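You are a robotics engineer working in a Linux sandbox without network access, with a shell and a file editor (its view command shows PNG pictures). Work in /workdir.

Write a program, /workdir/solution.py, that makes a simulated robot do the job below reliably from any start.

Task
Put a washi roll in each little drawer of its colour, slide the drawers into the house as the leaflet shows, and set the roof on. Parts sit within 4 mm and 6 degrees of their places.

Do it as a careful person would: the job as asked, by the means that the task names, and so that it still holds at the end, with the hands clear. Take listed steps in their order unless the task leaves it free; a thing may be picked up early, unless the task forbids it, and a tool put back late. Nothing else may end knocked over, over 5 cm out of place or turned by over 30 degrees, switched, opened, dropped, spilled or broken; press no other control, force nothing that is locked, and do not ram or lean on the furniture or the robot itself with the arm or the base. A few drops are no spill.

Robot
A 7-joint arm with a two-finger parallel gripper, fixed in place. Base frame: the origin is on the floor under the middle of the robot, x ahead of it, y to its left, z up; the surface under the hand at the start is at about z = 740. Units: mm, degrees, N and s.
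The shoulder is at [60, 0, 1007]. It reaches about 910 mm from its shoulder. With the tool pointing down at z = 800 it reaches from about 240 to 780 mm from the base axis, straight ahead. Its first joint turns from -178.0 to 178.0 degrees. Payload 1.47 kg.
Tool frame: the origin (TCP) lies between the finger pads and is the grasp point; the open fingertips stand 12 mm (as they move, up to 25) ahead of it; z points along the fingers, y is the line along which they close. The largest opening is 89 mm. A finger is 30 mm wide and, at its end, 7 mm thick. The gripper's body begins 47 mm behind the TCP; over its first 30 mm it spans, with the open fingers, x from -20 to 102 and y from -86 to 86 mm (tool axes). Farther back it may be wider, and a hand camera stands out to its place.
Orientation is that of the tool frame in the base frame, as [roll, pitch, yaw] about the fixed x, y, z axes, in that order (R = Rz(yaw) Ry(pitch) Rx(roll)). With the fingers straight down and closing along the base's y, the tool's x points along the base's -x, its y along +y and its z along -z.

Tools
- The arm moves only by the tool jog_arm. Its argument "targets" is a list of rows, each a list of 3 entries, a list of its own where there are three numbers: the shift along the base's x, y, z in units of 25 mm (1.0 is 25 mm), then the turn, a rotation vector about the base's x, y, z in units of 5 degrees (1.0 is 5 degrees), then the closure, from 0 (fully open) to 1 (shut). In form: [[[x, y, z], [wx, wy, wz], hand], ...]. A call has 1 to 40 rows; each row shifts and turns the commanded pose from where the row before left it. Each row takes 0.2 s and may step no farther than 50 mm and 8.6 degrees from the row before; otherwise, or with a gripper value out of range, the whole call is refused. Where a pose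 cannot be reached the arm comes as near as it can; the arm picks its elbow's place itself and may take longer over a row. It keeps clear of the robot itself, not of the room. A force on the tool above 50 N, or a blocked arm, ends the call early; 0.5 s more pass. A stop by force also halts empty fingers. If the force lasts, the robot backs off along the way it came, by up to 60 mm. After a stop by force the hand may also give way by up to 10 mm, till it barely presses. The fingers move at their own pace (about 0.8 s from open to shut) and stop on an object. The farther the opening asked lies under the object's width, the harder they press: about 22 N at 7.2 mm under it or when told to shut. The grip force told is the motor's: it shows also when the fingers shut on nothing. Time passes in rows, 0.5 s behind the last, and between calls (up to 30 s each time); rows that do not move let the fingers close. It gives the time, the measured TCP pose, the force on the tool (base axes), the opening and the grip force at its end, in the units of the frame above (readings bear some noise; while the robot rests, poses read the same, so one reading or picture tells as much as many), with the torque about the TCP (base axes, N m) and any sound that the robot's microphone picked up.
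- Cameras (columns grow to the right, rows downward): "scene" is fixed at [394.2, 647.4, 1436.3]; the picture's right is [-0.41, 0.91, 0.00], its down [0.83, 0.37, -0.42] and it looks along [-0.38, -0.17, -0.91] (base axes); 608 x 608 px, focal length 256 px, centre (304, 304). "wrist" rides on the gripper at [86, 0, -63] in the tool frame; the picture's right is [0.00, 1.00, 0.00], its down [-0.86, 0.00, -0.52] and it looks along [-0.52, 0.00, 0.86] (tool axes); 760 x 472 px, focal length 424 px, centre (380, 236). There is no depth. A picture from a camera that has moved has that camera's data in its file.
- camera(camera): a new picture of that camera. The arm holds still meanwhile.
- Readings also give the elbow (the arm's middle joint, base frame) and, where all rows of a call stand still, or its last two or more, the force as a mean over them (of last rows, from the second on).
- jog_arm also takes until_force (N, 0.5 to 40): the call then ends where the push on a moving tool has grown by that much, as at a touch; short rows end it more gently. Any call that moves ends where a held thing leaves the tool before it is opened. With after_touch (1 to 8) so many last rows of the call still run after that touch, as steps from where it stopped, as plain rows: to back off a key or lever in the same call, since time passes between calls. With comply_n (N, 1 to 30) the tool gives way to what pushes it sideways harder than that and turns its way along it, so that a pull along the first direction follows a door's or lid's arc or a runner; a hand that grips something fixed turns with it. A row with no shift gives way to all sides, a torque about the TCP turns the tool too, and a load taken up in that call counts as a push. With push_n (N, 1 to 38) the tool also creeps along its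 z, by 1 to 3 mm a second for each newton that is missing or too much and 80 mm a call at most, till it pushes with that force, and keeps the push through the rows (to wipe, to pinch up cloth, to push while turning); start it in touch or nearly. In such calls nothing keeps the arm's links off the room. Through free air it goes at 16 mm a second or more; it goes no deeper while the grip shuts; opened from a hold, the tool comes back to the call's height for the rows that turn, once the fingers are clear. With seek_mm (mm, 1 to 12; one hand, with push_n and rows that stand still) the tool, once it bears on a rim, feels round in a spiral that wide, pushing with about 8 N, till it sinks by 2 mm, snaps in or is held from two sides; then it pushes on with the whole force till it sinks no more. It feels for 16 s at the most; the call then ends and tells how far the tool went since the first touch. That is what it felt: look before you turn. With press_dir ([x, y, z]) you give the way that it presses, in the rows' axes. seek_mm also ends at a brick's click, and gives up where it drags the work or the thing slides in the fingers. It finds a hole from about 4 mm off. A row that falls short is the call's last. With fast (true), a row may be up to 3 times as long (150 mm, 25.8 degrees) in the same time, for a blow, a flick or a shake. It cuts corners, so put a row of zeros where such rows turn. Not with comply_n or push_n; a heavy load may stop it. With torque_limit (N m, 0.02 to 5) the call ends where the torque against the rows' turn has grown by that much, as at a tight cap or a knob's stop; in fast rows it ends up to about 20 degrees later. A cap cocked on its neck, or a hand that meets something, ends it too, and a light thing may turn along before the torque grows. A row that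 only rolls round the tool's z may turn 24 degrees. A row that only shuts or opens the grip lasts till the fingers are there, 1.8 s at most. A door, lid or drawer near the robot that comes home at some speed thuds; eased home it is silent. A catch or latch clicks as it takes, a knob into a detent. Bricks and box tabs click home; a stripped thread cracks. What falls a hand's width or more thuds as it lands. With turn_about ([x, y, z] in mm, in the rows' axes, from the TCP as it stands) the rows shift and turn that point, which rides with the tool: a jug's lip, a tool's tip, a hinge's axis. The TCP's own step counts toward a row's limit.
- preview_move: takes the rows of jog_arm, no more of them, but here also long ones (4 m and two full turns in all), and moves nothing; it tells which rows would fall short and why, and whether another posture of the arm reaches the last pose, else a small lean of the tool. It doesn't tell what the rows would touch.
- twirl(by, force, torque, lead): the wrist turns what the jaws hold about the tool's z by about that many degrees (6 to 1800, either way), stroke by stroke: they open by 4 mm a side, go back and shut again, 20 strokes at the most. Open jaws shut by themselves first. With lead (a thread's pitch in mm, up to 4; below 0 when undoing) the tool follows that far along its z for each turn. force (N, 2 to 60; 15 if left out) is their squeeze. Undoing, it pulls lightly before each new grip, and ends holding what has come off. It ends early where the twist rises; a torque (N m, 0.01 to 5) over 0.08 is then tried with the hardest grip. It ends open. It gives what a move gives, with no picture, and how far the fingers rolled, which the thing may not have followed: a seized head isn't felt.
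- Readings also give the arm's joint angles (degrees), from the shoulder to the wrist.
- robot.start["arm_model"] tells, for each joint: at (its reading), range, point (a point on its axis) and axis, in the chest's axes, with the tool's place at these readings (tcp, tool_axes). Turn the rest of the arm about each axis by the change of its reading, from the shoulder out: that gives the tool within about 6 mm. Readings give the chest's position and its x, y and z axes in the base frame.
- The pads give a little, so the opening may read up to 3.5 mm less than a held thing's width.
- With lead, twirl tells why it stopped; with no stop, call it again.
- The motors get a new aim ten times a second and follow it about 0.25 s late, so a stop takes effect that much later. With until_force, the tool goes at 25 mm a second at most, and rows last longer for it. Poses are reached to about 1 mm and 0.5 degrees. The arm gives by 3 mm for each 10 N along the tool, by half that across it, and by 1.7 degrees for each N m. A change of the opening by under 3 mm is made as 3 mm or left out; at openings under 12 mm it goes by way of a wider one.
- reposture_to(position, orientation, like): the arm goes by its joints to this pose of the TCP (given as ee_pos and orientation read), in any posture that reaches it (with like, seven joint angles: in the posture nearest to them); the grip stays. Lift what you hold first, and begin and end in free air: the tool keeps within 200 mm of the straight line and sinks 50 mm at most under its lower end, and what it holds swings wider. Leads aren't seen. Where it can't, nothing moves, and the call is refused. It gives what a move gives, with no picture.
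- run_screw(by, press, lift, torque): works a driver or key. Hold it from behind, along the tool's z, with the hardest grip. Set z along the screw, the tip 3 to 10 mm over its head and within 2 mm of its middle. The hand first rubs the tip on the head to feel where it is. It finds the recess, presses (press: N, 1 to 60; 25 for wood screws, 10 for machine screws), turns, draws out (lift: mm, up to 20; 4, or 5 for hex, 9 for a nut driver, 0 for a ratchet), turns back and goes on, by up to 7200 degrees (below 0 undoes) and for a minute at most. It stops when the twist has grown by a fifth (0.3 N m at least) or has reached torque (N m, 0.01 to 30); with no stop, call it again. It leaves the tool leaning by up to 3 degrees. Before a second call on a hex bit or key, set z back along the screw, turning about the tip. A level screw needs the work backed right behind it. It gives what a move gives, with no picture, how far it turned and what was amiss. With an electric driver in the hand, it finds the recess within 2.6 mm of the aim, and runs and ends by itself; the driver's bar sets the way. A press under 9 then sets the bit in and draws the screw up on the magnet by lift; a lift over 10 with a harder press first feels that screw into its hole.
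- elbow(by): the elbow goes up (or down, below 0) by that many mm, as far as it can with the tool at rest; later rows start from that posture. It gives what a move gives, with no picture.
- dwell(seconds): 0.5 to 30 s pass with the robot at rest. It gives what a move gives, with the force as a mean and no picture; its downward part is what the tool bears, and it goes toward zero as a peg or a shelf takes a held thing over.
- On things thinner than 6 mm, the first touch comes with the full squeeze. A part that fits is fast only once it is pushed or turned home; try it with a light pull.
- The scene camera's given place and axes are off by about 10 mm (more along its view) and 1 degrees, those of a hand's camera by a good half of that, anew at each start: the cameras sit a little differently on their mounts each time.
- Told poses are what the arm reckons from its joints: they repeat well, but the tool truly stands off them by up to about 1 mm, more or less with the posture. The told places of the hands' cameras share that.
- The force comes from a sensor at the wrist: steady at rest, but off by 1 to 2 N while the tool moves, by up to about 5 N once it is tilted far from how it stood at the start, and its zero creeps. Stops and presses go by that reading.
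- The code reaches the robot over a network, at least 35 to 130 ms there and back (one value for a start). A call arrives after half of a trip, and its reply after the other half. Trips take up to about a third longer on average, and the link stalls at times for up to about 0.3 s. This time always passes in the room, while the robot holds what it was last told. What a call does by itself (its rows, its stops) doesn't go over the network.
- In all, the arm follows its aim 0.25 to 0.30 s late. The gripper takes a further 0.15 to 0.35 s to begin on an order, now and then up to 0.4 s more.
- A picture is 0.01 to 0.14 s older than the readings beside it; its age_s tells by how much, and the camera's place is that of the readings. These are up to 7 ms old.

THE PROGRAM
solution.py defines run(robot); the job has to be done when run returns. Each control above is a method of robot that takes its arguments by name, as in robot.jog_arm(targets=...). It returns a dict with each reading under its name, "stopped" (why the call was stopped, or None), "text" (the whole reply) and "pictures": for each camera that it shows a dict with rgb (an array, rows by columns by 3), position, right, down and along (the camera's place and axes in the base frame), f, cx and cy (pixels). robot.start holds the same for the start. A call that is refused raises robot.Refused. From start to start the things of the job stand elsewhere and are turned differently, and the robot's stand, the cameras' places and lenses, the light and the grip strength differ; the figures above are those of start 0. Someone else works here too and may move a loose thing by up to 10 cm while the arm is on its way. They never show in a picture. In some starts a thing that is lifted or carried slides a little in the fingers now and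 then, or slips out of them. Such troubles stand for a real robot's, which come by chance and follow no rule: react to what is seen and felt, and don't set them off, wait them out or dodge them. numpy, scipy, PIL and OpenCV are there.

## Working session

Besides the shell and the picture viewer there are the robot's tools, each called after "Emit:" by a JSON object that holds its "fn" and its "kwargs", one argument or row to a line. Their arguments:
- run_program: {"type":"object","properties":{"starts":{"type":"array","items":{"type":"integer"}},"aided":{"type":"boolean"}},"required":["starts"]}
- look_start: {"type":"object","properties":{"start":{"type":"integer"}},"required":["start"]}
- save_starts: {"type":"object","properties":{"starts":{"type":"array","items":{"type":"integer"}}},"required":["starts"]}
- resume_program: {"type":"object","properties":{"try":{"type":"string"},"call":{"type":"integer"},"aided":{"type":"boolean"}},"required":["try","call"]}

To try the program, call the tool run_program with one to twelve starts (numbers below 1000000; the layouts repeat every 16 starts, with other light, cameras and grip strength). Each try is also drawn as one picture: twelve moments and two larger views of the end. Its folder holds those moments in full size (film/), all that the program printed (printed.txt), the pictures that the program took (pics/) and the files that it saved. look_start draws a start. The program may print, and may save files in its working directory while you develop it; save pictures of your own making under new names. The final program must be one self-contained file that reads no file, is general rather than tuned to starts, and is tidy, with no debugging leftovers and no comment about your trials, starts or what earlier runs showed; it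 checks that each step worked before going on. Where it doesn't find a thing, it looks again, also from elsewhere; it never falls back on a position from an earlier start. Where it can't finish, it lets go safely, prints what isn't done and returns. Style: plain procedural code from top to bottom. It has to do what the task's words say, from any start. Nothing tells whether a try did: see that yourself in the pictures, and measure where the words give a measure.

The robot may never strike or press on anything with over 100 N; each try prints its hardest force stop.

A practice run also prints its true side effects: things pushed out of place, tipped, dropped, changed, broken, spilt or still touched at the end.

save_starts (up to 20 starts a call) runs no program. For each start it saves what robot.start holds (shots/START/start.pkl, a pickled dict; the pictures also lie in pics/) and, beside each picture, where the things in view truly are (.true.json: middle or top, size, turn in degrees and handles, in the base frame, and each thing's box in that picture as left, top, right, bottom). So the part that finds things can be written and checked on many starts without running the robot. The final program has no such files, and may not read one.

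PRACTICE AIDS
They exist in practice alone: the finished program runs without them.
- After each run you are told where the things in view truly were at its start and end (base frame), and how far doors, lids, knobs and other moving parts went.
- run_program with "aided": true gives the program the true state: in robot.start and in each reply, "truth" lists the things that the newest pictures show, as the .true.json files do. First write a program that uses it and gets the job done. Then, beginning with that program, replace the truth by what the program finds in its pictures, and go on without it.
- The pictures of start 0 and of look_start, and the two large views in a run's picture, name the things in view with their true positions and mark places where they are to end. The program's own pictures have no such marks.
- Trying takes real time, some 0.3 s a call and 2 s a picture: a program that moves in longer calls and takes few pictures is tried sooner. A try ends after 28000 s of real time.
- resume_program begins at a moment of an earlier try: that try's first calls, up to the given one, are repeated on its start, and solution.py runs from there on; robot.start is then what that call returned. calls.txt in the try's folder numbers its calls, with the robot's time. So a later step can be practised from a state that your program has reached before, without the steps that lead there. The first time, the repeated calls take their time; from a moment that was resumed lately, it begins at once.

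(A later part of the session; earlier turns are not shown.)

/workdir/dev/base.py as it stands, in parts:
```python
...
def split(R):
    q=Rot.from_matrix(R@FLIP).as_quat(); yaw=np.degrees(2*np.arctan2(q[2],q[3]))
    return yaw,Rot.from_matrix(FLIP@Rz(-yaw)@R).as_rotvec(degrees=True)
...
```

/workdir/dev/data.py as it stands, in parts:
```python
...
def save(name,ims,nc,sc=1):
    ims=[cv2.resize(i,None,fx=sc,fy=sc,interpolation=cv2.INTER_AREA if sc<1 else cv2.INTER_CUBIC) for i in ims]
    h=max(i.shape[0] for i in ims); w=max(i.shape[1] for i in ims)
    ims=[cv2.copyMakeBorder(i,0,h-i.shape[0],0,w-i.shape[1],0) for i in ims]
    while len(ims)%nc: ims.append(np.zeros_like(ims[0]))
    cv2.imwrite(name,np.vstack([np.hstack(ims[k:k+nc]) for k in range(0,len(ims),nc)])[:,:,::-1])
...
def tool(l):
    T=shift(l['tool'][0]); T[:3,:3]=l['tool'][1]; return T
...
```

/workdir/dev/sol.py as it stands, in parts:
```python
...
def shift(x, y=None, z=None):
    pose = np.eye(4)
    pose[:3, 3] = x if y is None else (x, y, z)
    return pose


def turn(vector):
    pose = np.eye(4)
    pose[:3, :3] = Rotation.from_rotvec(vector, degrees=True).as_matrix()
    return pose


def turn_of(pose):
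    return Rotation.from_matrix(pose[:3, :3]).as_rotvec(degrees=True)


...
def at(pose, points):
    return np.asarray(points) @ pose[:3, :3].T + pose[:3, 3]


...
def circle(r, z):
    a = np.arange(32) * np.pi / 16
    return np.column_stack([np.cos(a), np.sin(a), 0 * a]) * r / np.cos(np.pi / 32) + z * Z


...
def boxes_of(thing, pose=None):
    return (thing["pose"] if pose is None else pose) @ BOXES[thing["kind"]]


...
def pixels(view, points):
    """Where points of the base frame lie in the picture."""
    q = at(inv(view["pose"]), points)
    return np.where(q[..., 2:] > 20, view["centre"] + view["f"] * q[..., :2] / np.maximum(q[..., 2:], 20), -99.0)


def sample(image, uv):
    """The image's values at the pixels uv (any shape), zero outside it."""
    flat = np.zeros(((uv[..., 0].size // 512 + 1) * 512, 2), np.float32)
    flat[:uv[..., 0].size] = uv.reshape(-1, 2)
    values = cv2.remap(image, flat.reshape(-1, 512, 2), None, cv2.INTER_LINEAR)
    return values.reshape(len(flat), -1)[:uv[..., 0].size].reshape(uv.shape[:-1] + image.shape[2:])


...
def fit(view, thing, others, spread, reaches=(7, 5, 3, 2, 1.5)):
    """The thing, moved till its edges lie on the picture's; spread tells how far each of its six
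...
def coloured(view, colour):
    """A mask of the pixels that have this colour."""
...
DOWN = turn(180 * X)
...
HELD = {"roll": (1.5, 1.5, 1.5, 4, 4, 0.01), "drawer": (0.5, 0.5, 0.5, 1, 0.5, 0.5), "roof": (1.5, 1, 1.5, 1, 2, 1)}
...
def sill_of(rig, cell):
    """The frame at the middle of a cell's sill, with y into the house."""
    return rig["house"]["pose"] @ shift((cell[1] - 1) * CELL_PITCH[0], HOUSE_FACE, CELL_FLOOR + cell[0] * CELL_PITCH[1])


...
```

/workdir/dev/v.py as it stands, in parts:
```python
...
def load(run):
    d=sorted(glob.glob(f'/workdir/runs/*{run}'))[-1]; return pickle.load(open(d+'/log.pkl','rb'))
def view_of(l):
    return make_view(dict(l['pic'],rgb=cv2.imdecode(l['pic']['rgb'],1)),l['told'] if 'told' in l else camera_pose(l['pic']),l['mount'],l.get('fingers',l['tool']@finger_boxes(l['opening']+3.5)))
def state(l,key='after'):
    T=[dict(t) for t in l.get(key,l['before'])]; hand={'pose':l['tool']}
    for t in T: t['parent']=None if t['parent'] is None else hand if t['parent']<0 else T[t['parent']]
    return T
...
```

View /workdir/dev/t.png

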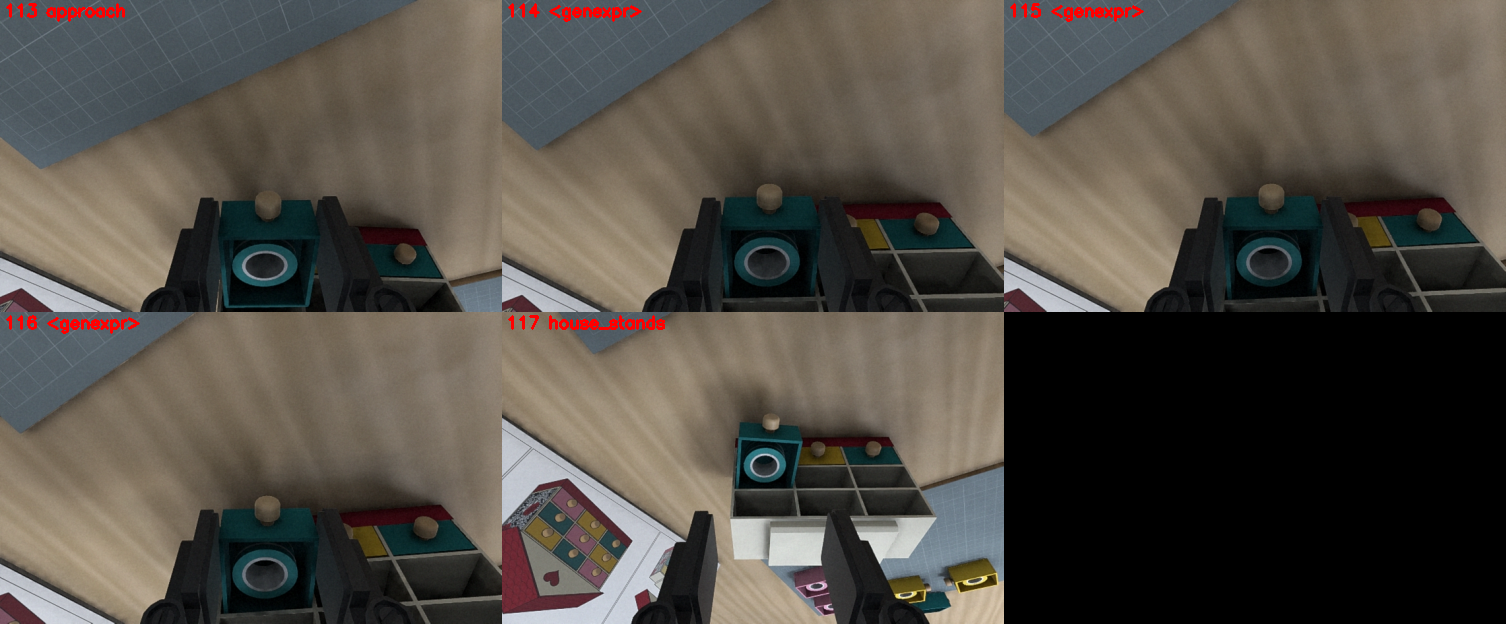

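```bash
cd /workdir/dev; cat > q6.py <<'E'
from v import *
import re
def held(l):
    T=state(l,'before'); v=view_of(l); d=[t for t in T if t['kind']=='drawer' and t['parent'] is not None and 'kind' not in t['parent']][0]
    sq=np.diag([min(l['opening'],42)/42,1,1,1]); m=dict(d,pose=d['pose']@sq); tool=l['tool']@shift(0,0,15); o=boxes_of(T[1])
    tr=[fit(v,dict(m,pose=tool@turn(a*Y)@inv(tool)@m['pose']),o,np.array((1,1,1,3,0.5,0.5))) for a in (0,-3,3,-6,6)]
    b=max(tr,key=lambda t:t['support']); P=inv(d['pose'])@b['pose']@inv(sq); return P,b['support']
if __name__=='__main__':
  for run in sys.argv[1:]:
    L=load(run); tr=open(sorted(glob.glob(f'/workdir/runs/*{run}'))[-1]+'/trace.txt').read().split('\n'); out=[]
    for n,line in enumerate(tr):
        m=re.match(r'(\d+)-(\d+) enter (\w+)',line)
        if not m or m[1]==m[2]: continue
        r=[held(L[i]) for i in range(int(m[1]),int(m[2]))]
        out.append(f"{m[1]}:"+'>'.join(f"{turn_of(P)[0]:.1f}" for P,s in r)+f"({r[0][1]:.1f})")
    print(run[-3:],f"o {L[int(out[0].split(':')[0])]['opening']}",' '.join(out),flush=True)
E
python q6.py 039_start{108,109,110,111,112,113,114,115} 031_start{96,97,98,99,100,101,102,103}; diff <(cat old4/p[0-9]_*.py) sol.py | grep -c .; diff old4/p7_job.py p7_job.py | head -150
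```

```text
108 o 41.2 86:2.0>1.9(0.9) 95:2.4>2.3(0.8) 104:3.1>3.2(0.8) 113:2.4>2.6(0.9) 122:2.1>1.9(0.7) 131:2.8>2.7(0.7) 140:4.5>1.2>3.9(0.5) 150:2.6>2.5(0.8)
109 o 41.1 87:2.0>2.2(0.9) 96:3.4>3.5(0.7) 105:2.8>2.8(0.9) 114:0.9>-6.2>-7.1(0.5) 135:2.2>2.1(0.7)
110 o 41.2 74:1.1>1.0(0.9) 83:1.3>1.3(0.9) 92:2.4>2.5(0.9) 101:2.4>1.5(0.8) 110:1.8>2.5(0.9) 119:1.0>0.9(0.9) 128:3.2>3.5(0.9) 137:1.6>1.7(0.9) 146:3.2>2.6(0.9)
111 o 41.2 77:3.1>3.2(0.8) 86:4.7>4.5>4.3(0.8)
112 o 41.2 86:1.3>1.4(0.8) 95:1.6>1.9>1.9(0.8)
113 o 41.2 72:1.2>0.9(0.9) 81:1.7>1.7(0.9) 90:1.8>1.7(0.9) 99:1.1>1.1(0.9) 108:2.3>1.9(0.7) 117:2.1>2.2(0.8) 126:0.9>1.5(0.8) 141:0.8>0.6(0.8) 150:1.8>2.1(0.8)
114 o 41.0 73:2.2>2.3(0.8) 87:1.7>1.7(0.8) 97:1.7>1.8(0.8) 106:2.4>2.7(0.7) 115:1.6>1.5(0.8) 124:4.0>4.3(0.9) 133:2.3>2.4(0.7) 144:2.0>2.1(0.9) 153:2.4>2.4(0.9)
115 o 41.2 92:3.8>4.0(0.8) 101:2.0>1.8(0.8) 115:2.3>2.5(0.8) 124:1.6>1.7(0.8) 133:1.7>1.8(0.8) 142:1.4>1.4(0.9) 151:2.3>1.9(0.8) 160:2.1>1.9(0.8) 174:2.6>2.9(0.9)
t96 o 41.3 80:0.7>0.6(0.8) 89:0.9(0.9) 92:1.4(0.9) 95:0.5>0.7(0.9) 104:1.5>1.4(0.8) 113:0.9>0.8(0.8) 122:1.0>1.9(0.9) 131:0.6>0.5(0.8) 142:1.8(0.7) 145:0.8>0.9(0.8) 154:1.1>1.1(0.8) 163:1.4>1.1(0.8)
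t97 o 41.3 73:1.7>1.4(0.9) 82:2.2>2.4(0.9) 91:1.7>1.8(0.9) 100:1.6>1.4(0.9) 109:2.8>1.7(0.7) 118:1.6>1.4(0.8) 128:2.0>2.1(0.9) 143:2.1>2.1(0.8) 152:2.2>2.3(0.9)
t98 o 41.3 76:2.2>2.0(0.9) 90:2.0>2.1(0.8) 99:3.1>3.3(0.8) 108:2.3>2.0(0.7) 117:3.5>3.8(0.7) 126:2.4>2.3(0.8) 135:3.6>3.6(0.8) 144:1.7>1.7(0.9) 153:2.7>2.5(0.9)
t99 o 41.1 77:2.2>2.1(0.9) 86:2.1>2.1(0.9) 100:2.2>2.5(0.9) 109:3.2>3.9(0.9) 118:2.6>2.5(0.9) 127:1.2>1.5(0.8) 136:2.1>2.0(0.8) 145:2.0>2.0(0.8) 159:2.5>2.4(0.9)
100 o 41.2 79:1.8>1.8(0.8) 88:3.1>3.0(0.9) 97:1.7>1.4(0.9) 106:4.2>4.7(0.8) 115:2.7>2.6(0.9) 124:2.4>2.3(0.9) 133:1.3>1.8(0.8) 142:2.0>2.0(0.9) 151:2.9>2.7(0.9)
101 o 41.3 77:2.2>2.3(0.9) 88:3.5>3.3(0.9) 102:1.9>2.0(0.9) 111:2.4>2.9(0.9) 120:2.5>1.6(0.7) 129:2.5>2.1(0.8) 138:2.9>3.1(0.9) 147:3.5>3.4(0.9) 156:3.0>2.8(0.8)
102 o 41.1 74:3.7>4.6(0.7) 83:3.2>3.3(0.9) 92:2.8>2.8(0.7) 102:3.6>3.5(0.9) 111:2.5>2.8(0.7) 120:1.6>1.4(0.7) 129:1.8>2.1(0.7) 138:2.9>3.0(0.7) 147:3.8>4.3(0.8)
103 o 41.2 73:3.1>3.1(0.7) 82:2.2>2.0(0.8) 93:1.5>3.1(0.8) 102:1.5>3.4(0.6) 111:2.1>1.9(0.7) 120:1.1>1.6(0.9) 129:2.7>2.7(0.7) 138:1.3>1.1(0.7) 147:2.9>2.7(0.7)
430
6c6,7
<     poses = [raised(drawer["pose"] @ shift(0, 0, 2) @ turn(yaw * Z) @ inv(seat), height - 2) for yaw in range(0, 360, 20)]
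---
>     floor = drawer["pose"] @ shift(0, 0, 2)
>     poses = [raised(floor @ turn(yaw * Z) @ inv(seat), height - 2) for yaw in range(0, 360, 20)]
21c22
<                 f"the {name_of(drawer)} can't be reached with its roll")
---
>                 f"the {name_of(drawer)} can't be reached with its roll", drawer)
47c48
<     pairs.sort(key=lambda pair: norm(middle(pair[0]) - middle(pair[1])) + 100 * pair[1]["picks"])
---
>     pairs.sort(key=lambda pair: norm(middle(pair[0]) - middle(pair[1])) + 300 * (pair[0]["faults"] + pair[1]["faults"]))
58,60c59,61
< AT_THE_DOOR = (-8, 2, 8)
< DEPTH = 20.0
< FLUSH = 2.2
---
> AT_THE_DOOR = (-8, 2, 8)  # depth, clearance and tilt, as for entering()
> DEPTH = 20.0  # how far in a drawer is brought while it is held
> FLUSH = 2.2  # how far a drawer that is home may stand out
97c98,99
<     moves = sorted(itertools.product(steps, steps, (0, 10, -10, 20, -20)), key=lambda move: norm(np.multiply(move, (1, 1, 1.5))))
---
>     moves = sorted(itertools.product(steps, steps, (0, 10, -10, 20, -20)),
>                    key=lambda move: norm(np.multiply(move, (1, 1, 1.5))))
99,100c101,103
<     handy = (pose for pose in poses if over_table(rig, pose[:3, 3], 30) and cells_in_reach(rig, pose @ shift(0, -15, 0))
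<              and cells_in_reach(rig, pose) and all(gap(boxes_of(house, on), others) > 4 for on in straight(here, pose, 15)))
---
>     handy = (pose for pose in poses if over_table(rig, pose[:3, 3], 30)
>              and cells_in_reach(rig, pose @ shift(0, -15, 0)) and cells_in_reach(rig, pose)
>              and all(gap(boxes_of(house, on), others) > 4 for on in straight(here, pose, 15)))
106a110
>     house["faults"] = 0
147c151
<             "the house can't be reached with the drawer")
---
>             "the house can't be reached with the drawer", house)
151,152c155,157
<     glide(rig, raised(door, (rig["hand"]["pose"] - door)[2, 3]))
<     require(glide(rig, door, step=10, until_force=6), "the drawer met something in front of the house")
---
>     above = raised(door, (rig["hand"]["pose"] - door)[2, 3])
>     require((glide(rig, above) or travel(rig, above) is not None) and glide(rig, door, step=10, until_force=6),
>             "the drawer can't be brought before its cell", house)
180c185
<             if depth < 8 or depth > DEPTH - 2.5 or not goes_left:
---
>             if depth < 5 or depth > DEPTH - 2.5 or not goes_left:
218c223
<         require(travel(rig, *poses) is not None, "the house's front can't be looked at")
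---
>         require(travel(rig, *poses) is not None, "the house's front can't be looked at", house)
238c243
<             rig["begun"], rig["cells"][cell] = None, drawer
---
>             rig["begun"], rig["cells"][cell], house["faults"] = None, drawer, 0
241c246,247
<         start, *push = (sill_of(rig, cell) @ shift(0, -11 - y, 6 - z) @ pointing_down(-90) @ shift(15, 0, -tips_ahead(0))
---
>         fingertips = pointing_down(-90) @ shift(15, 0, -tips_ahead(0))
>         start, *push = (sill_of(rig, cell) @ shift(0, -11 - y, 6 - z) @ fingertips
244c250
<         require(travel(rig, raised(start, 25)) is not None, "there is no room to push the drawer")
---
>         require(travel(rig, raised(start, 25)) is not None, "there is no room to push the drawer", house)
257c263
<     pairs.sort(key=lambda pair: norm(middle(pair[0]) - forecourt(rig)[0, :3, 3]) + 100 * pair[0]["picks"])
---
>     pairs.sort(key=lambda pair: norm(middle(pair[0]) - forecourt(rig)[0, :3, 3]) + 300 * pair[0]["faults"])
262c268
<     blockers = [thing for thing in loose(rig, "drawer") + [rig["roof"]] if gap(boxes_of(thing), forecourt(rig)) < 0]
---
>     blockers = [thing for thing in loose(rig, "drawer") + [rig["roof"]] if gap(boxes_of(thing), forecourt(rig)) < 1]
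310c316
<         require(travel(rig, *beside) is not None, "the house can't be reached with the roof")
---
>         require(travel(rig, *beside) is not None, "the house can't be reached with the roof", house)
328a335,337
> PATIENCE = 20
> 
> 
341a351
>     awkward = [thing for thing in rig["things"][2:] if thing["faults"] > 1 and thing["parent"] is None]
344c354
<     elif rig["begun"]:
---
>     elif rig["begun"] and rig["house"]["faults"] < 2:
347a358,359
>     elif awkward:
>         make_room(rig, awkward[:1])
352c364
<     elif not cells_in_reach(rig, rig["house"]["pose"]):
---
>     elif rig["house"]["faults"] > (1 if rig["begun"] else 2) or not cells_in_reach(rig, rig["house"]["pose"]):
361a374,390
> def work(rig):
>     """Takes step after step till the roof is on, or till many in a row have brought no progress."""
>     best, idle, upset = -np.inf, 0, False
>     while rig["roof"]["parent"] is not rig["house"] and idle < PATIENCE:
>         try:
>             if upset:
>                 recover(rig)
>             take_next_step(rig)
>             upset = False
>         except Exception as trouble:
>             print(f"Trouble: {trouble}.")
>             upset = True
>         progress = len(rig["cells"]) - len(empty_drawers(rig))
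>         idle = 0 if progress > best else idle + 1
>         best = max(best, progress)
> 
> 
368,373c397,401
< 
< 
< def work(rig):
<     troubles = []
<     while not troubles or troubles.count(max(troubles)) < 8 and len(troubles) < 40:
<         try:
---
>     if rig["roof"]["parent"] is rig["house"]:
>         print("Done: the drawers are filled and in the house, and the roof is on.")
>         return
>     for _ in range(3):
>         with contextlib.suppress(Exception):
375,383d402
<             while rig["roof"]["parent"] is not rig["house"]:
<                 take_next_step(rig)
<             print("Done: the drawers are filled and in the house, and the roof is on.")
<             return
<         except (RuntimeError, rig["robot"].Refused) as trouble:
<             print(f"Trouble: {trouble}.")
<             troubles.append(len(rig["cells"]) - len(empty_drawers(rig)))
<     with contextlib.suppress(RuntimeError, rig["robot"].Refused):
<         recover(rig)
```

```bash
cd /workdir/dev; cat > q7.py <<'E'
from v import *
ims=[]
for a in sys.argv[1:]:
    run,i=a.split(':'); i=int(i); L=load(run)
    A,B=(cv2.imdecode(L[k]['pic']['rgb'],1)[270:472,270:490].astype(np.float32) for k in (i-1,i))
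    g=lambda x:np.clip(255*(x/np.percentile(x,97))**0.7,0,255).astype(np.uint8)
    A,B=g(A),g(B); C=np.dstack([A.mean(2),B.mean(2),B.mean(2)]).astype(np.uint8)
    ims.append(cv2.resize(np.hstack([A,B,C]),None,fx=1.6,fy=1.6,interpolation=cv2.INTER_CUBIC)); cv2.putText(ims[-1],a,(4,16),0,0.55,(255,0,0),2)
save('t.png',ims,1)
E
python q7.py 039_start109:114 039_start108:140 039_start111:86 031_start102:74
```

```text
(no output)
```

View /workdir/dev/t.png

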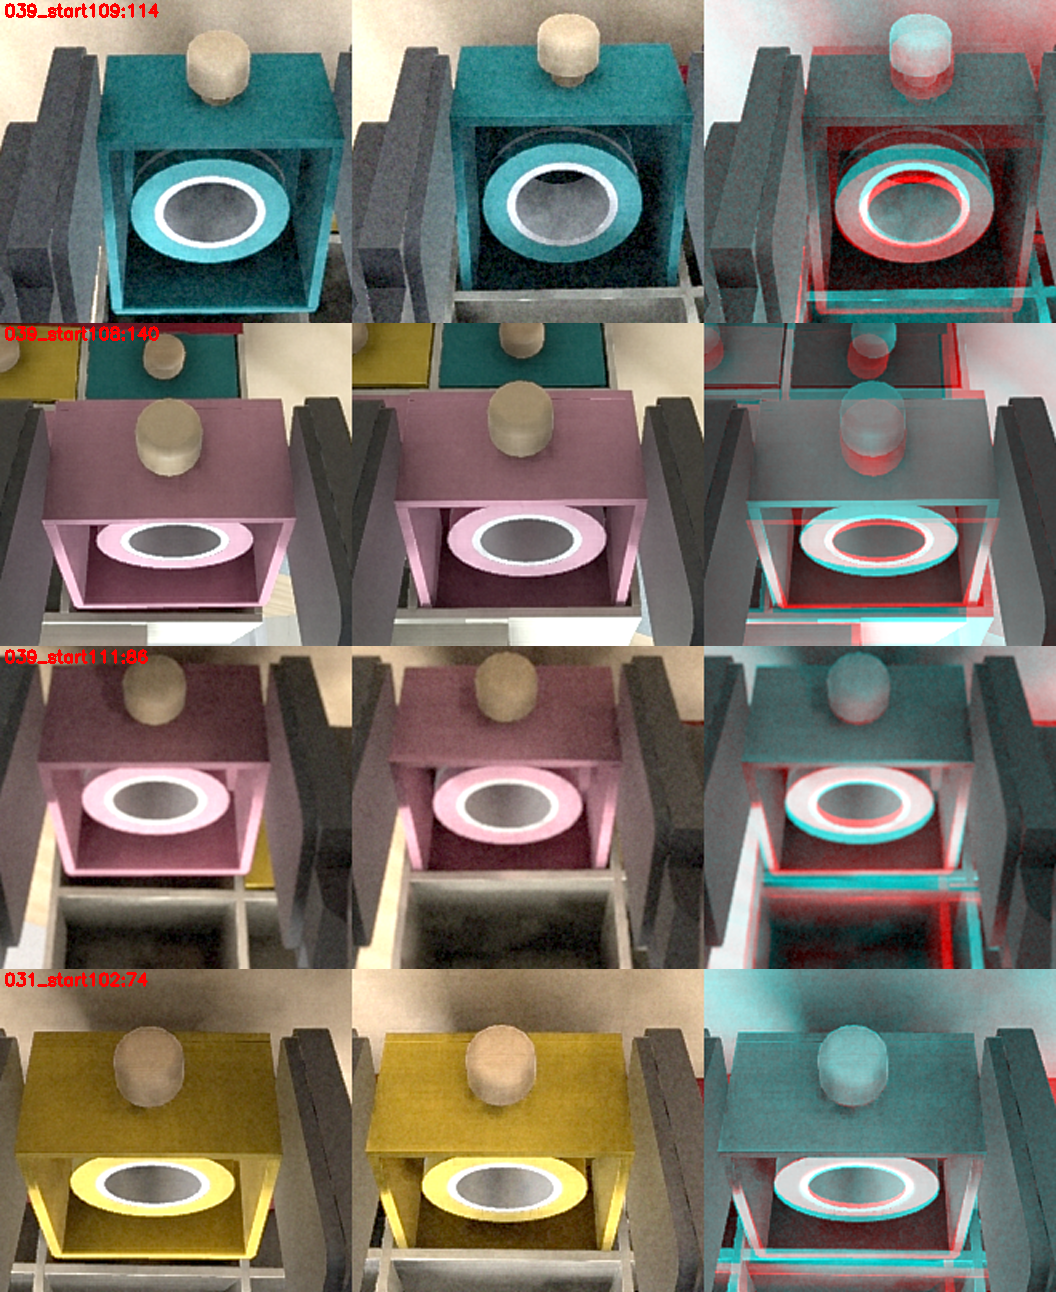

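```bash
cd /workdir/dev; cat > q8.py <<'E'
from v import *
import re
def seat_fit(view,d,hand,opening,others):
    spread=np.array(HELD['drawer']); squeeze=np.diag([min(opening,42)/42,1,1,1]); model=dict(d,pose=d['pose']@squeeze)
    held=fit(view,model,others,spread*K)
    if held['support']<0.8:
        tool=hand@shift(0,0,15)
        trials=[fit(view,dict(model,pose=tool@turn(a*Y)@inv(tool)@model['pose']),others,4*spread) for a in (-12,-9,-6,-3,3,6,9,12)]
        trials.append(fit(view,model,others,6*spread,(24,18,12,9,7,5,3,2,1.5)))
        slid=max(trials,key=lambda t:t['support']); held=slid if slid['support']>held['support']+0.03 else held
    return held['pose']@inv(squeeze),held['support']
K=1
def heldof(T): return [t for t in T if t['kind']=='drawer' and t['parent'] is not None and 'kind' not in t['parent']][0]
if __name__=='__main__':
  for run in sys.argv[1:]:
    L=load(run); tr=open(sorted(glob.glob(f'/workdir/runs/*{run}'))[-1]+'/trace.txt').read().split('\n'); out=[]
    for n,line in enumerate(tr):
        m=re.match(r'(\d+)-(\d+) enter (\w+)',line)
        if not m or m[1]==m[2]: continue
        i=int(m[1]); l=L[i]; T=state(l,'before'); d=heldof(T); H=boxes_of(T[1])
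        l0=L[i-1]; d0=heldof(state(l0))
        P0,s0=seat_fit(view_of(l0),d0,l0['tool'],l0['opening'],l0['tool']@inv(l['tool'])@H); P0=inv(d0['pose'])@P0
        P,s=seat_fit(view_of(l),d,l['tool'],l['opening'],H); P=inv(d['pose'])@P
        out.append(f"{i}:[{turn_of(P0)[0]:.1f}]{turn_of(P)[0]:.1f},{at(P,[0,12,0])[2]:.1f}({s:.1f})")
    print(run[-3:],' '.join(out),flush=True)
E
python q8.py 039_start{108,109,110,111,112,113,114,115} 031_start{96,97,98,99,100,101,102,103}
```

```text
108 86:[0.4]1.8,1.1(0.9) 95:[0.4]2.1,1.3(0.8) 104:[0.6]2.8,1.7(0.8) 113:[0.4]2.3,1.4(0.9) 122:[0.6]1.8,1.0(0.7) 131:[0.4]2.4,1.4(0.7) 140:[0.5]6.7,2.0(0.8) 150:[-0.0]2.3,1.3(0.8)
109 87:[0.6]1.8,1.1(0.9) 96:[0.7]2.9,1.8(0.7) 105:[0.1]2.6,1.9(0.9) 114:[0.6]-9.5,-5.3(0.6) 135:[0.5]1.9,1.1(0.7)
110 74:[0.6]1.1,0.7(0.9) 83:[0.3]1.3,0.8(0.9) 92:[0.5]2.3,1.4(0.9) 101:[0.5]1.9,1.2(0.7) 110:[0.5]1.6,1.0(0.9) 119:[0.3]0.8,0.6(0.9) 128:[0.4]2.9,1.6(0.9) 137:[0.4]1.4,0.8(0.9) 146:[0.6]2.8,1.6(0.9)
111 77:[0.7]2.6,1.5(0.8) 86:[1.0]4.5,2.6(0.8)
112 86:[0.4]1.2,0.7(0.8) 95:[0.3]1.5,0.9(0.8)
113 72:[0.5]1.2,0.7(0.9) 81:[0.5]1.6,1.0(0.9) 90:[0.5]1.4,0.9(0.9) 99:[0.3]0.9,0.6(0.9) 108:[0.4]1.7,1.0(0.7) 117:[0.3]1.9,1.1(0.8) 126:[0.3]0.9,0.6(0.8) 141:[0.3]0.7,0.5(0.8) 150:[0.4]1.6,0.9(0.8)
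114 73:[0.7]2.1,1.3(0.9) 87:[0.8]1.5,0.9(0.8) 97:[0.7]1.6,0.9(0.8) 106:[0.6]2.6,1.4(0.7) 115:[0.7]1.4,0.9(0.8) 124:[0.4]3.6,2.1(0.9) 133:[0.6]2.1,1.3(0.7) 144:[0.7]1.7,1.0(0.8) 153:[0.6]2.2,1.2(0.9)
115 92:[0.4]3.6,2.4(0.8) 101:[0.6]1.6,0.9(0.8) 115:[0.4]2.1,1.3(0.8) 124:[0.4]1.5,0.9(0.8) 133:[-0.0]1.6,0.9(0.8) 142:[-0.0]1.3,0.8(0.9) 151:[0.4]2.2,1.3(0.8) 160:[0.5]1.8,1.0(0.8) 174:[0.2]2.4,1.7(0.9)
t96 80:[0.3]0.7,0.4(0.8) 89:[0.4]0.9,0.6(0.9) 92:[0.3]1.3,0.8(0.9) 95:[0.3]0.5,0.3(0.9) 104:[0.3]1.2,0.6(0.8) 113:[0.4]0.9,0.5(0.8) 122:[0.4]1.0,0.7(0.9) 131:[0.2]0.4,0.2(0.8) 142:[0.3]1.6,0.9(0.7) 145:[0.2]0.6,0.4(0.8) 154:[0.1]0.9,0.5(0.8) 163:[0.4]1.1,0.7(0.8)
t97 73:[0.4]1.5,0.9(0.9) 82:[0.3]2.0,1.2(0.9) 91:[0.0]1.4,0.9(0.9) 100:[0.3]1.4,0.8(0.9) 109:[0.7]1.6,1.0(0.7) 118:[0.3]1.4,0.8(0.8) 128:[0.3]1.7,1.0(0.9) 143:[0.5]1.8,1.1(0.8) 152:[0.2]1.9,1.2(0.9)
t98 76:[0.4]2.0,1.2(0.9) 90:[0.3]1.9,1.1(0.8) 99:[0.8]2.8,1.8(0.8) 108:[0.5]2.3,1.3(0.7) 117:[0.4]3.2,1.8(0.7) 126:[0.4]2.2,1.3(0.8) 135:[0.4]3.2,1.9(0.8) 144:[0.5]1.6,0.9(0.9) 153:[0.5]2.4,1.5(0.8)
t99 77:[0.6]2.0,1.1(0.9) 86:[0.7]2.0,1.2(0.9) 100:[0.5]2.1,1.3(0.9) 109:[-0.0]2.9,1.7(0.9) 118:[0.5]2.2,1.3(0.9) 127:[0.4]1.2,0.7(0.8) 136:[0.5]1.9,1.2(0.8) 145:[0.5]1.8,1.1(0.8) 159:[0.6]2.3,1.3(0.9)
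100 79:[0.4]1.6,0.8(0.8) 88:[0.5]2.6,1.5(0.9) 97:[0.4]1.6,0.9(0.9) 106:[0.6]3.0,1.9(0.7) 115:[0.6]2.4,1.4(0.9) 124:[0.5]2.1,1.1(0.9) 133:[0.4]1.3,0.8(0.8) 142:[0.7]1.7,0.9(0.9) 151:[0.6]2.6,1.5(0.9)
101 77:[0.3]2.1,1.3(0.9) 88:[0.4]3.1,1.9(0.9) 102:[0.4]1.8,1.1(0.9) 111:[-0.1]2.2,1.5(0.9) 120:[0.6]1.8,1.0(0.7) 129:[0.4]2.0,1.1(0.8) 138:[0.0]2.7,2.0(0.9) 147:[0.0]3.1,2.1(0.9) 156:[0.4]2.6,1.6(0.8)
102 74:[0.7]3.6,1.9(0.7) 83:[0.3]3.0,2.2(0.9) 92:[0.5]2.3,1.4(0.7) 102:[0.0]3.3,2.0(0.9) 111:[0.6]2.3,1.3(0.7) 120:[0.6]1.3,0.6(0.7) 129:[0.7]1.6,1.0(0.7) 138:[0.6]2.1,1.3(0.7) 147:[0.7]3.9,2.1(0.8)
103 73:[0.4]2.5,1.5(0.7) 82:[0.7]2.1,1.2(0.8) 93:[0.6]1.3,0.7(0.8) 102:[0.3]1.4,0.9(0.6) 111:[0.3]1.9,1.0(0.7) 120:[0.5]0.9,0.5(0.9) 129:[0.5]2.3,1.4(0.7) 138:[0.9]1.1,0.7(0.7) 147:[0.0]2.5,1.3(0.7)
```

```bash
cd /workdir/dev; cat > q9.py <<'E'
from v import *
PAT={(r,c):dict(t="teal",y="yellow",p="pink")[row[c]] for r,row in enumerate(("typ","ypt","pty")) for c in range(3)}
ims=[]
for run,i,cell in (('039_start108',143,(2,0)),('039_start109',117,(1,2)),('039_start111',89,(0,2)),('039_start112',98,(0,0))):
    L=load(run); v=view_of(L[i]); h=state(L[i+1],'before')[1]; S=sill_of({'house':h},cell); depths=np.arange(-3,55,2.)
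    strips=[[[[x,-out,side*z] for x in (-18,-15,-12,-9,9,12,15,18) for z in (0.7,1.5,2.5)] for out in depths] for side in (1,-1)]
    mask=coloured(v,PAT[cell]).astype(np.float32); a,b=sample(mask,pixels(v,at(S,strips))).mean(2); print((10*(a-b)).round().astype(int))
    im=cv2.imdecode(L[i]['pic']['rgb'],1); c=pixels(v,at(S,[0,-15,5])).astype(int); k=3
    crop=lambda x:cv2.resize(x[c[1]-70:c[1]+70,c[0]-60:c[0]+60],None,fx=k,fy=k,interpolation=cv2.INTER_CUBIC)
    A=crop(im)
    for out in (0,30,40):
        for x in (-21,21): cv2.circle(A,tuple(((pixels(v,at(S,[x,-out,0]))-c+[60,70])*k).astype(int)),3,(0,255,0),-1)
    ims.append(np.vstack([A,crop(np.dstack([np.uint8(mask*255)]*3))]))
save('t.png',ims,4)
E
python q9.py
```

```text
[ 1  0 -1 -1  0 -2 -1  0  0  0  0  0  0  0  0  0  0  0  0  1  1  4  4 -1  2  0  0  0  0]
[ 0  0  0  0  0 -2 -1 -1  1  0  0 -1  0 -1  0  0  0  1  0  1  1  3  2  3  0  0  0  0  0]
[ 0 -1 -1 -1 -1  0  0  0  0  0  0  0  0  0  0  0  1  1  1  5  2  0  0  0  0  0  0  0  0]
[-1 -1 -1  0  0  2 -1 -2  0  0  0  0  0  0  1  0  1  5  3  0  0  0  0  0  0  0  0  0  0]
```

View /workdir/dev/t.png

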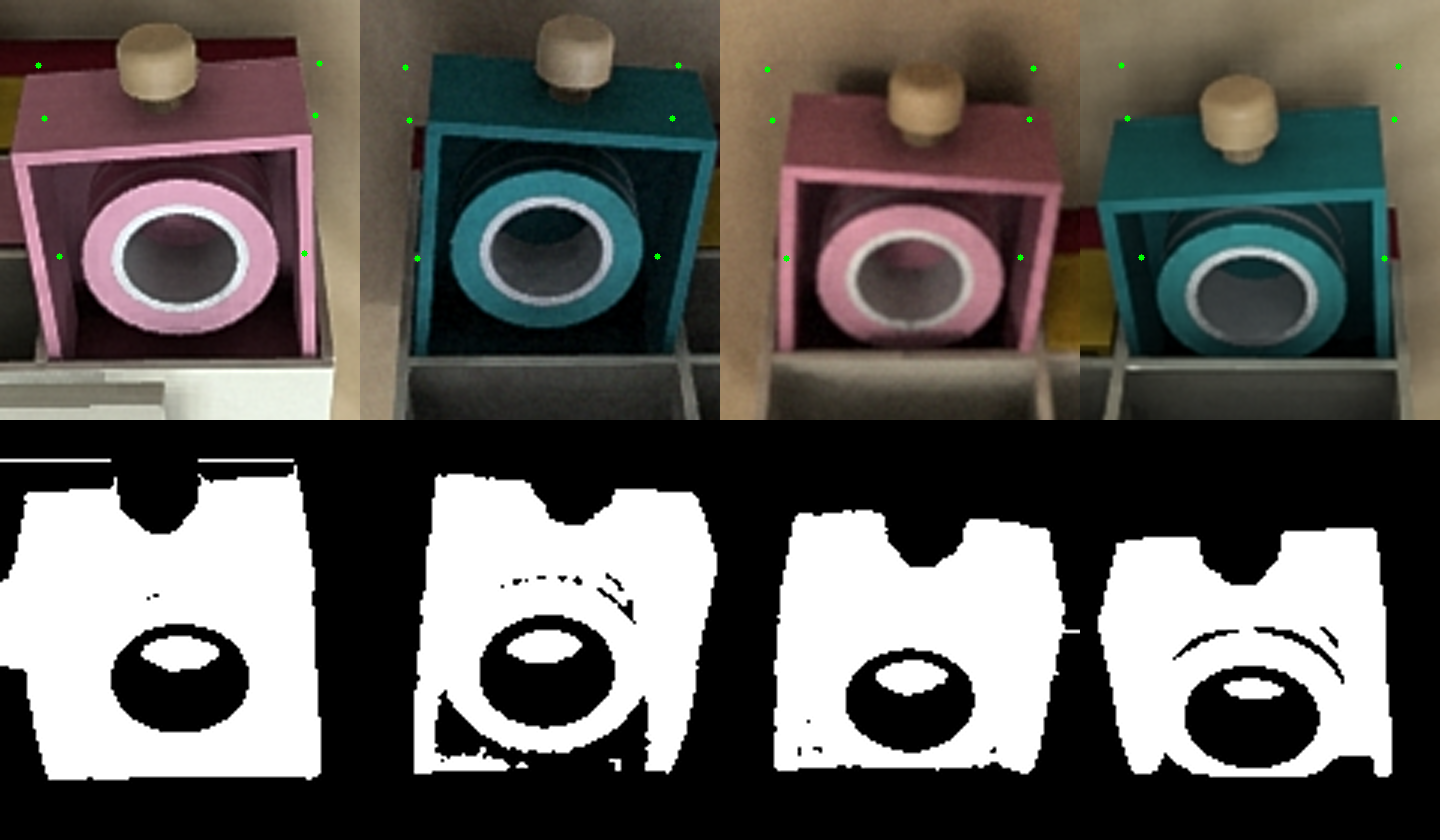

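```bash
cd /workdir/dev; cat > q10.py <<'E'
from q8 import *
for run,i in (('039_start109',114),('039_start109',115),('039_start109',116),('039_start108',140),('039_start108',141),('039_start108',142)):
    L=load(run); l=L[i]; T=state(l,'before'); d=heldof(T); H=boxes_of(state(L[i+1],'before')[1]); v=view_of(l); sq=np.diag([min(l['opening'],42)/42,1,1,1]); R=[]
    for a in range(-12,13,4):
        for dz in (-4,-2,0,2):
            for dy in (-3,0,3):
                p=d['pose']@shift(0,-22+dy,10+dz)@turn(a*X)@shift(0,22,-10)
                f=fit(v,dict(d,pose=p@sq),H,2*np.array(HELD['drawer'])); P=inv(d['pose'])@f['pose']@inv(sq)
                R.append((round(f['support'],2),turn_of(P).round(1),at(P,[0,-22,10])-[0,-22,10],round(at(P,[0,12,0])[2],1)))
    R.sort(key=lambda r:-r[0]); print(i,l['opening'],turn_of(inv(DOWN@turn(90*Z))@inv(d['seat'])).round(),at(d['seat'],[0,-22,10])); [print('  ',*r) for r in R[:40:8]]
E
python q10.py; grep -h "slipped\|sit right" ../runs/0[23]*/printed.txt | sed 's/\[[0-9]*\] //; s/teal\|pink\|yellow//' | sort | uniq -c; ls ../runs | grep -c "^0[23]"; cat s3.py | head -30
```

```text
114 41.1 [-0. -0.  0.] [ 0.5 -0.4 23.1]
   0.82 [7.5 0.4 0.2] [-0.1 -0.4 -3.2] 1.3
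   0.81 [7.6 0.2 0.1] [-0.1 -0.6 -3. ] 1.5
   0.71 [ 6. -0.  0.] [-0.1 -0.8 -2.5] 1.1
   0.57 [9.3 0.1 0.2] [-0.6 -3.8  0.5] 6.1
   0.54 [-9.3 -0.5 -2. ] [-0.2 -1.1 -0.3] -5.7
115 41.1 [-0. -0.  0.] [ 0.5 -0.4 23.1]
   0.82 [7.1 0.2 0.1] [-0.1 -0.6 -3.1] 1.2
   0.82 [7.5 0.2 0.1] [-0.1 -0.6 -3. ] 1.5
   0.69 [9.3 0.  0.1] [-0.   0.4 -3.5] 2.1
   0.58 [ 9.4 -0.1  0.1] [-0.6 -3.9  0.5] 6.3
   0.55 [-9.  -0.9 -2. ] [-0.2 -0.9 -0.6] -5.8
116 41.1 [-0. -0.  0.] [ 0.5 -0.4 23.1]
   0.79 [7.1 0.3 0.1] [-0.1 -0.6 -3.1] 1.2
   0.78 [7.3 0.2 0.1] [-0.1 -0.5 -3.2] 1.3
   0.66 [12.   0.1  0.3] [-0.1 -0.8 -3.7] 3.6
   0.56 [-1.6 -1.2 -1. ] [-0.5 -3.3  1.8] 0.8
   0.54 [ 6.5 -0.4  0. ] [ 0.   4.3 -1.9] 2.0
140 41.2 [ -0. -18.   0.] [ 0.2 -0.2 24.2]
   0.79 [7.4 0.  0. ] [-0.   0.1 -2.1] 2.4
   0.77 [7.5 0.1 0. ] [-0.   0.2 -2.1] 2.4
   0.75 [ 7.1 -0.   0. ] [-0.  -0.1 -2.1] 2.3
   0.51 [ 7.1 -0.3 -0. ] [ 0.  -1.7 -2.3] 2.0
   0.44 [-2.2 -0.2 -0.8] [-0.5  2.9 -4.6] -5.9
141 41.2 [ -0. -18.   0.] [ 0.2 -0.2 24.2]
   0.8 [ 7.  0. -0.] [-0.  -0.1 -2. ] 2.2
   0.79 [ 7.2  0.  -0. ] [-0.   0.1 -2.1] 2.3
   0.77 [ 7.1 -0.  -0.1] [-0.  -0.2 -2. ] 2.3
   0.53 [-1.2 -0.  -1.3] [-0.7  3.2 -4.5] -5.2
   0.47 [-2.4 -0.3  0.2] [ 0.3 -1.9 -2.6] -4.0
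142 41.2 [ -0. -18.   0.] [ 0.2 -0.2 24.2]
   0.81 [ 7.1 -0.  -0. ] [-0.   0.1 -2.1] 2.2
   0.79 [ 7. -0. -0.] [-0.  -0.1 -2. ] 2.1
   0.79 [ 7.1 -0.   0. ] [-0.  -0.2 -2. ] 2.3
   0.48 [ 6.9 -0.2 -0. ] [-0.  -2.7 -2.3] 1.8
   0.44 [-3.2  0.  -0.3] [ 0.2 -0.1 -3.5] -5.4
      2     require(False, f"the {name_of(load)} slipped out of the fingers")
      2 RuntimeError: the  roll slipped out of the fingers
      1 Trouble: the  drawer doesn't sit right in the fingers.
      1 Trouble: the  drawer slipped out of the fingers.
      2 Trouble: the  roll doesn't sit right in the fingers.
     15 Trouble: the  roll slipped out of the fingers.
      1 Trouble: the roof doesn't sit right in the fingers.
      1 the  drawer slipped out of the fingers
62
from v import *; import re
for d in sorted(glob.glob('/workdir/runs/0[1-9]*')):
    try: txt=open(d+'/printed.txt').read()
    except: continue
    ev=re.findall(r'\[(\d+)\] Trouble: the (.*?) (slipped out|doesn.t sit right)',txt)
    if not ev: continue
    try: L=pickle.load(open(d+'/log.pkl','rb'))
    except: continue
    for n,name,what in ev:
        n=int(n); a=L[n-1]; T=state(a,'before'); 
        k=[i for i,t in enumerate(T) if t['parent'] is not None and 'kind' not in t['parent']]
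        if not k:
            k=[min((i for i,t in enumerate(T) if name_of(t)==name and t['pose'] is not None),key=lambda i:norm(T[i]['pose'][:3,3]-a['tool'][:3,3]))]
        k=k[0]
        later=[(j,state(L[j])[k]) for j in range(n,min(n+8,len(L)))]
        last=later[0][1]['last'] if later else None
        f=next(((j,t) for j,t in later if t['pose'] is not None),None)
        print(d[-12:],n,name,what,a['where'][1].split(':')[0],'from',a['tool'][:3,3].round(),'last',None if last is None else last[:3,3].round(),'found',None if f is None else (f[0],f[1]['pose'][:3,3].round(),round(lean_of(f[1]['pose']))))
```

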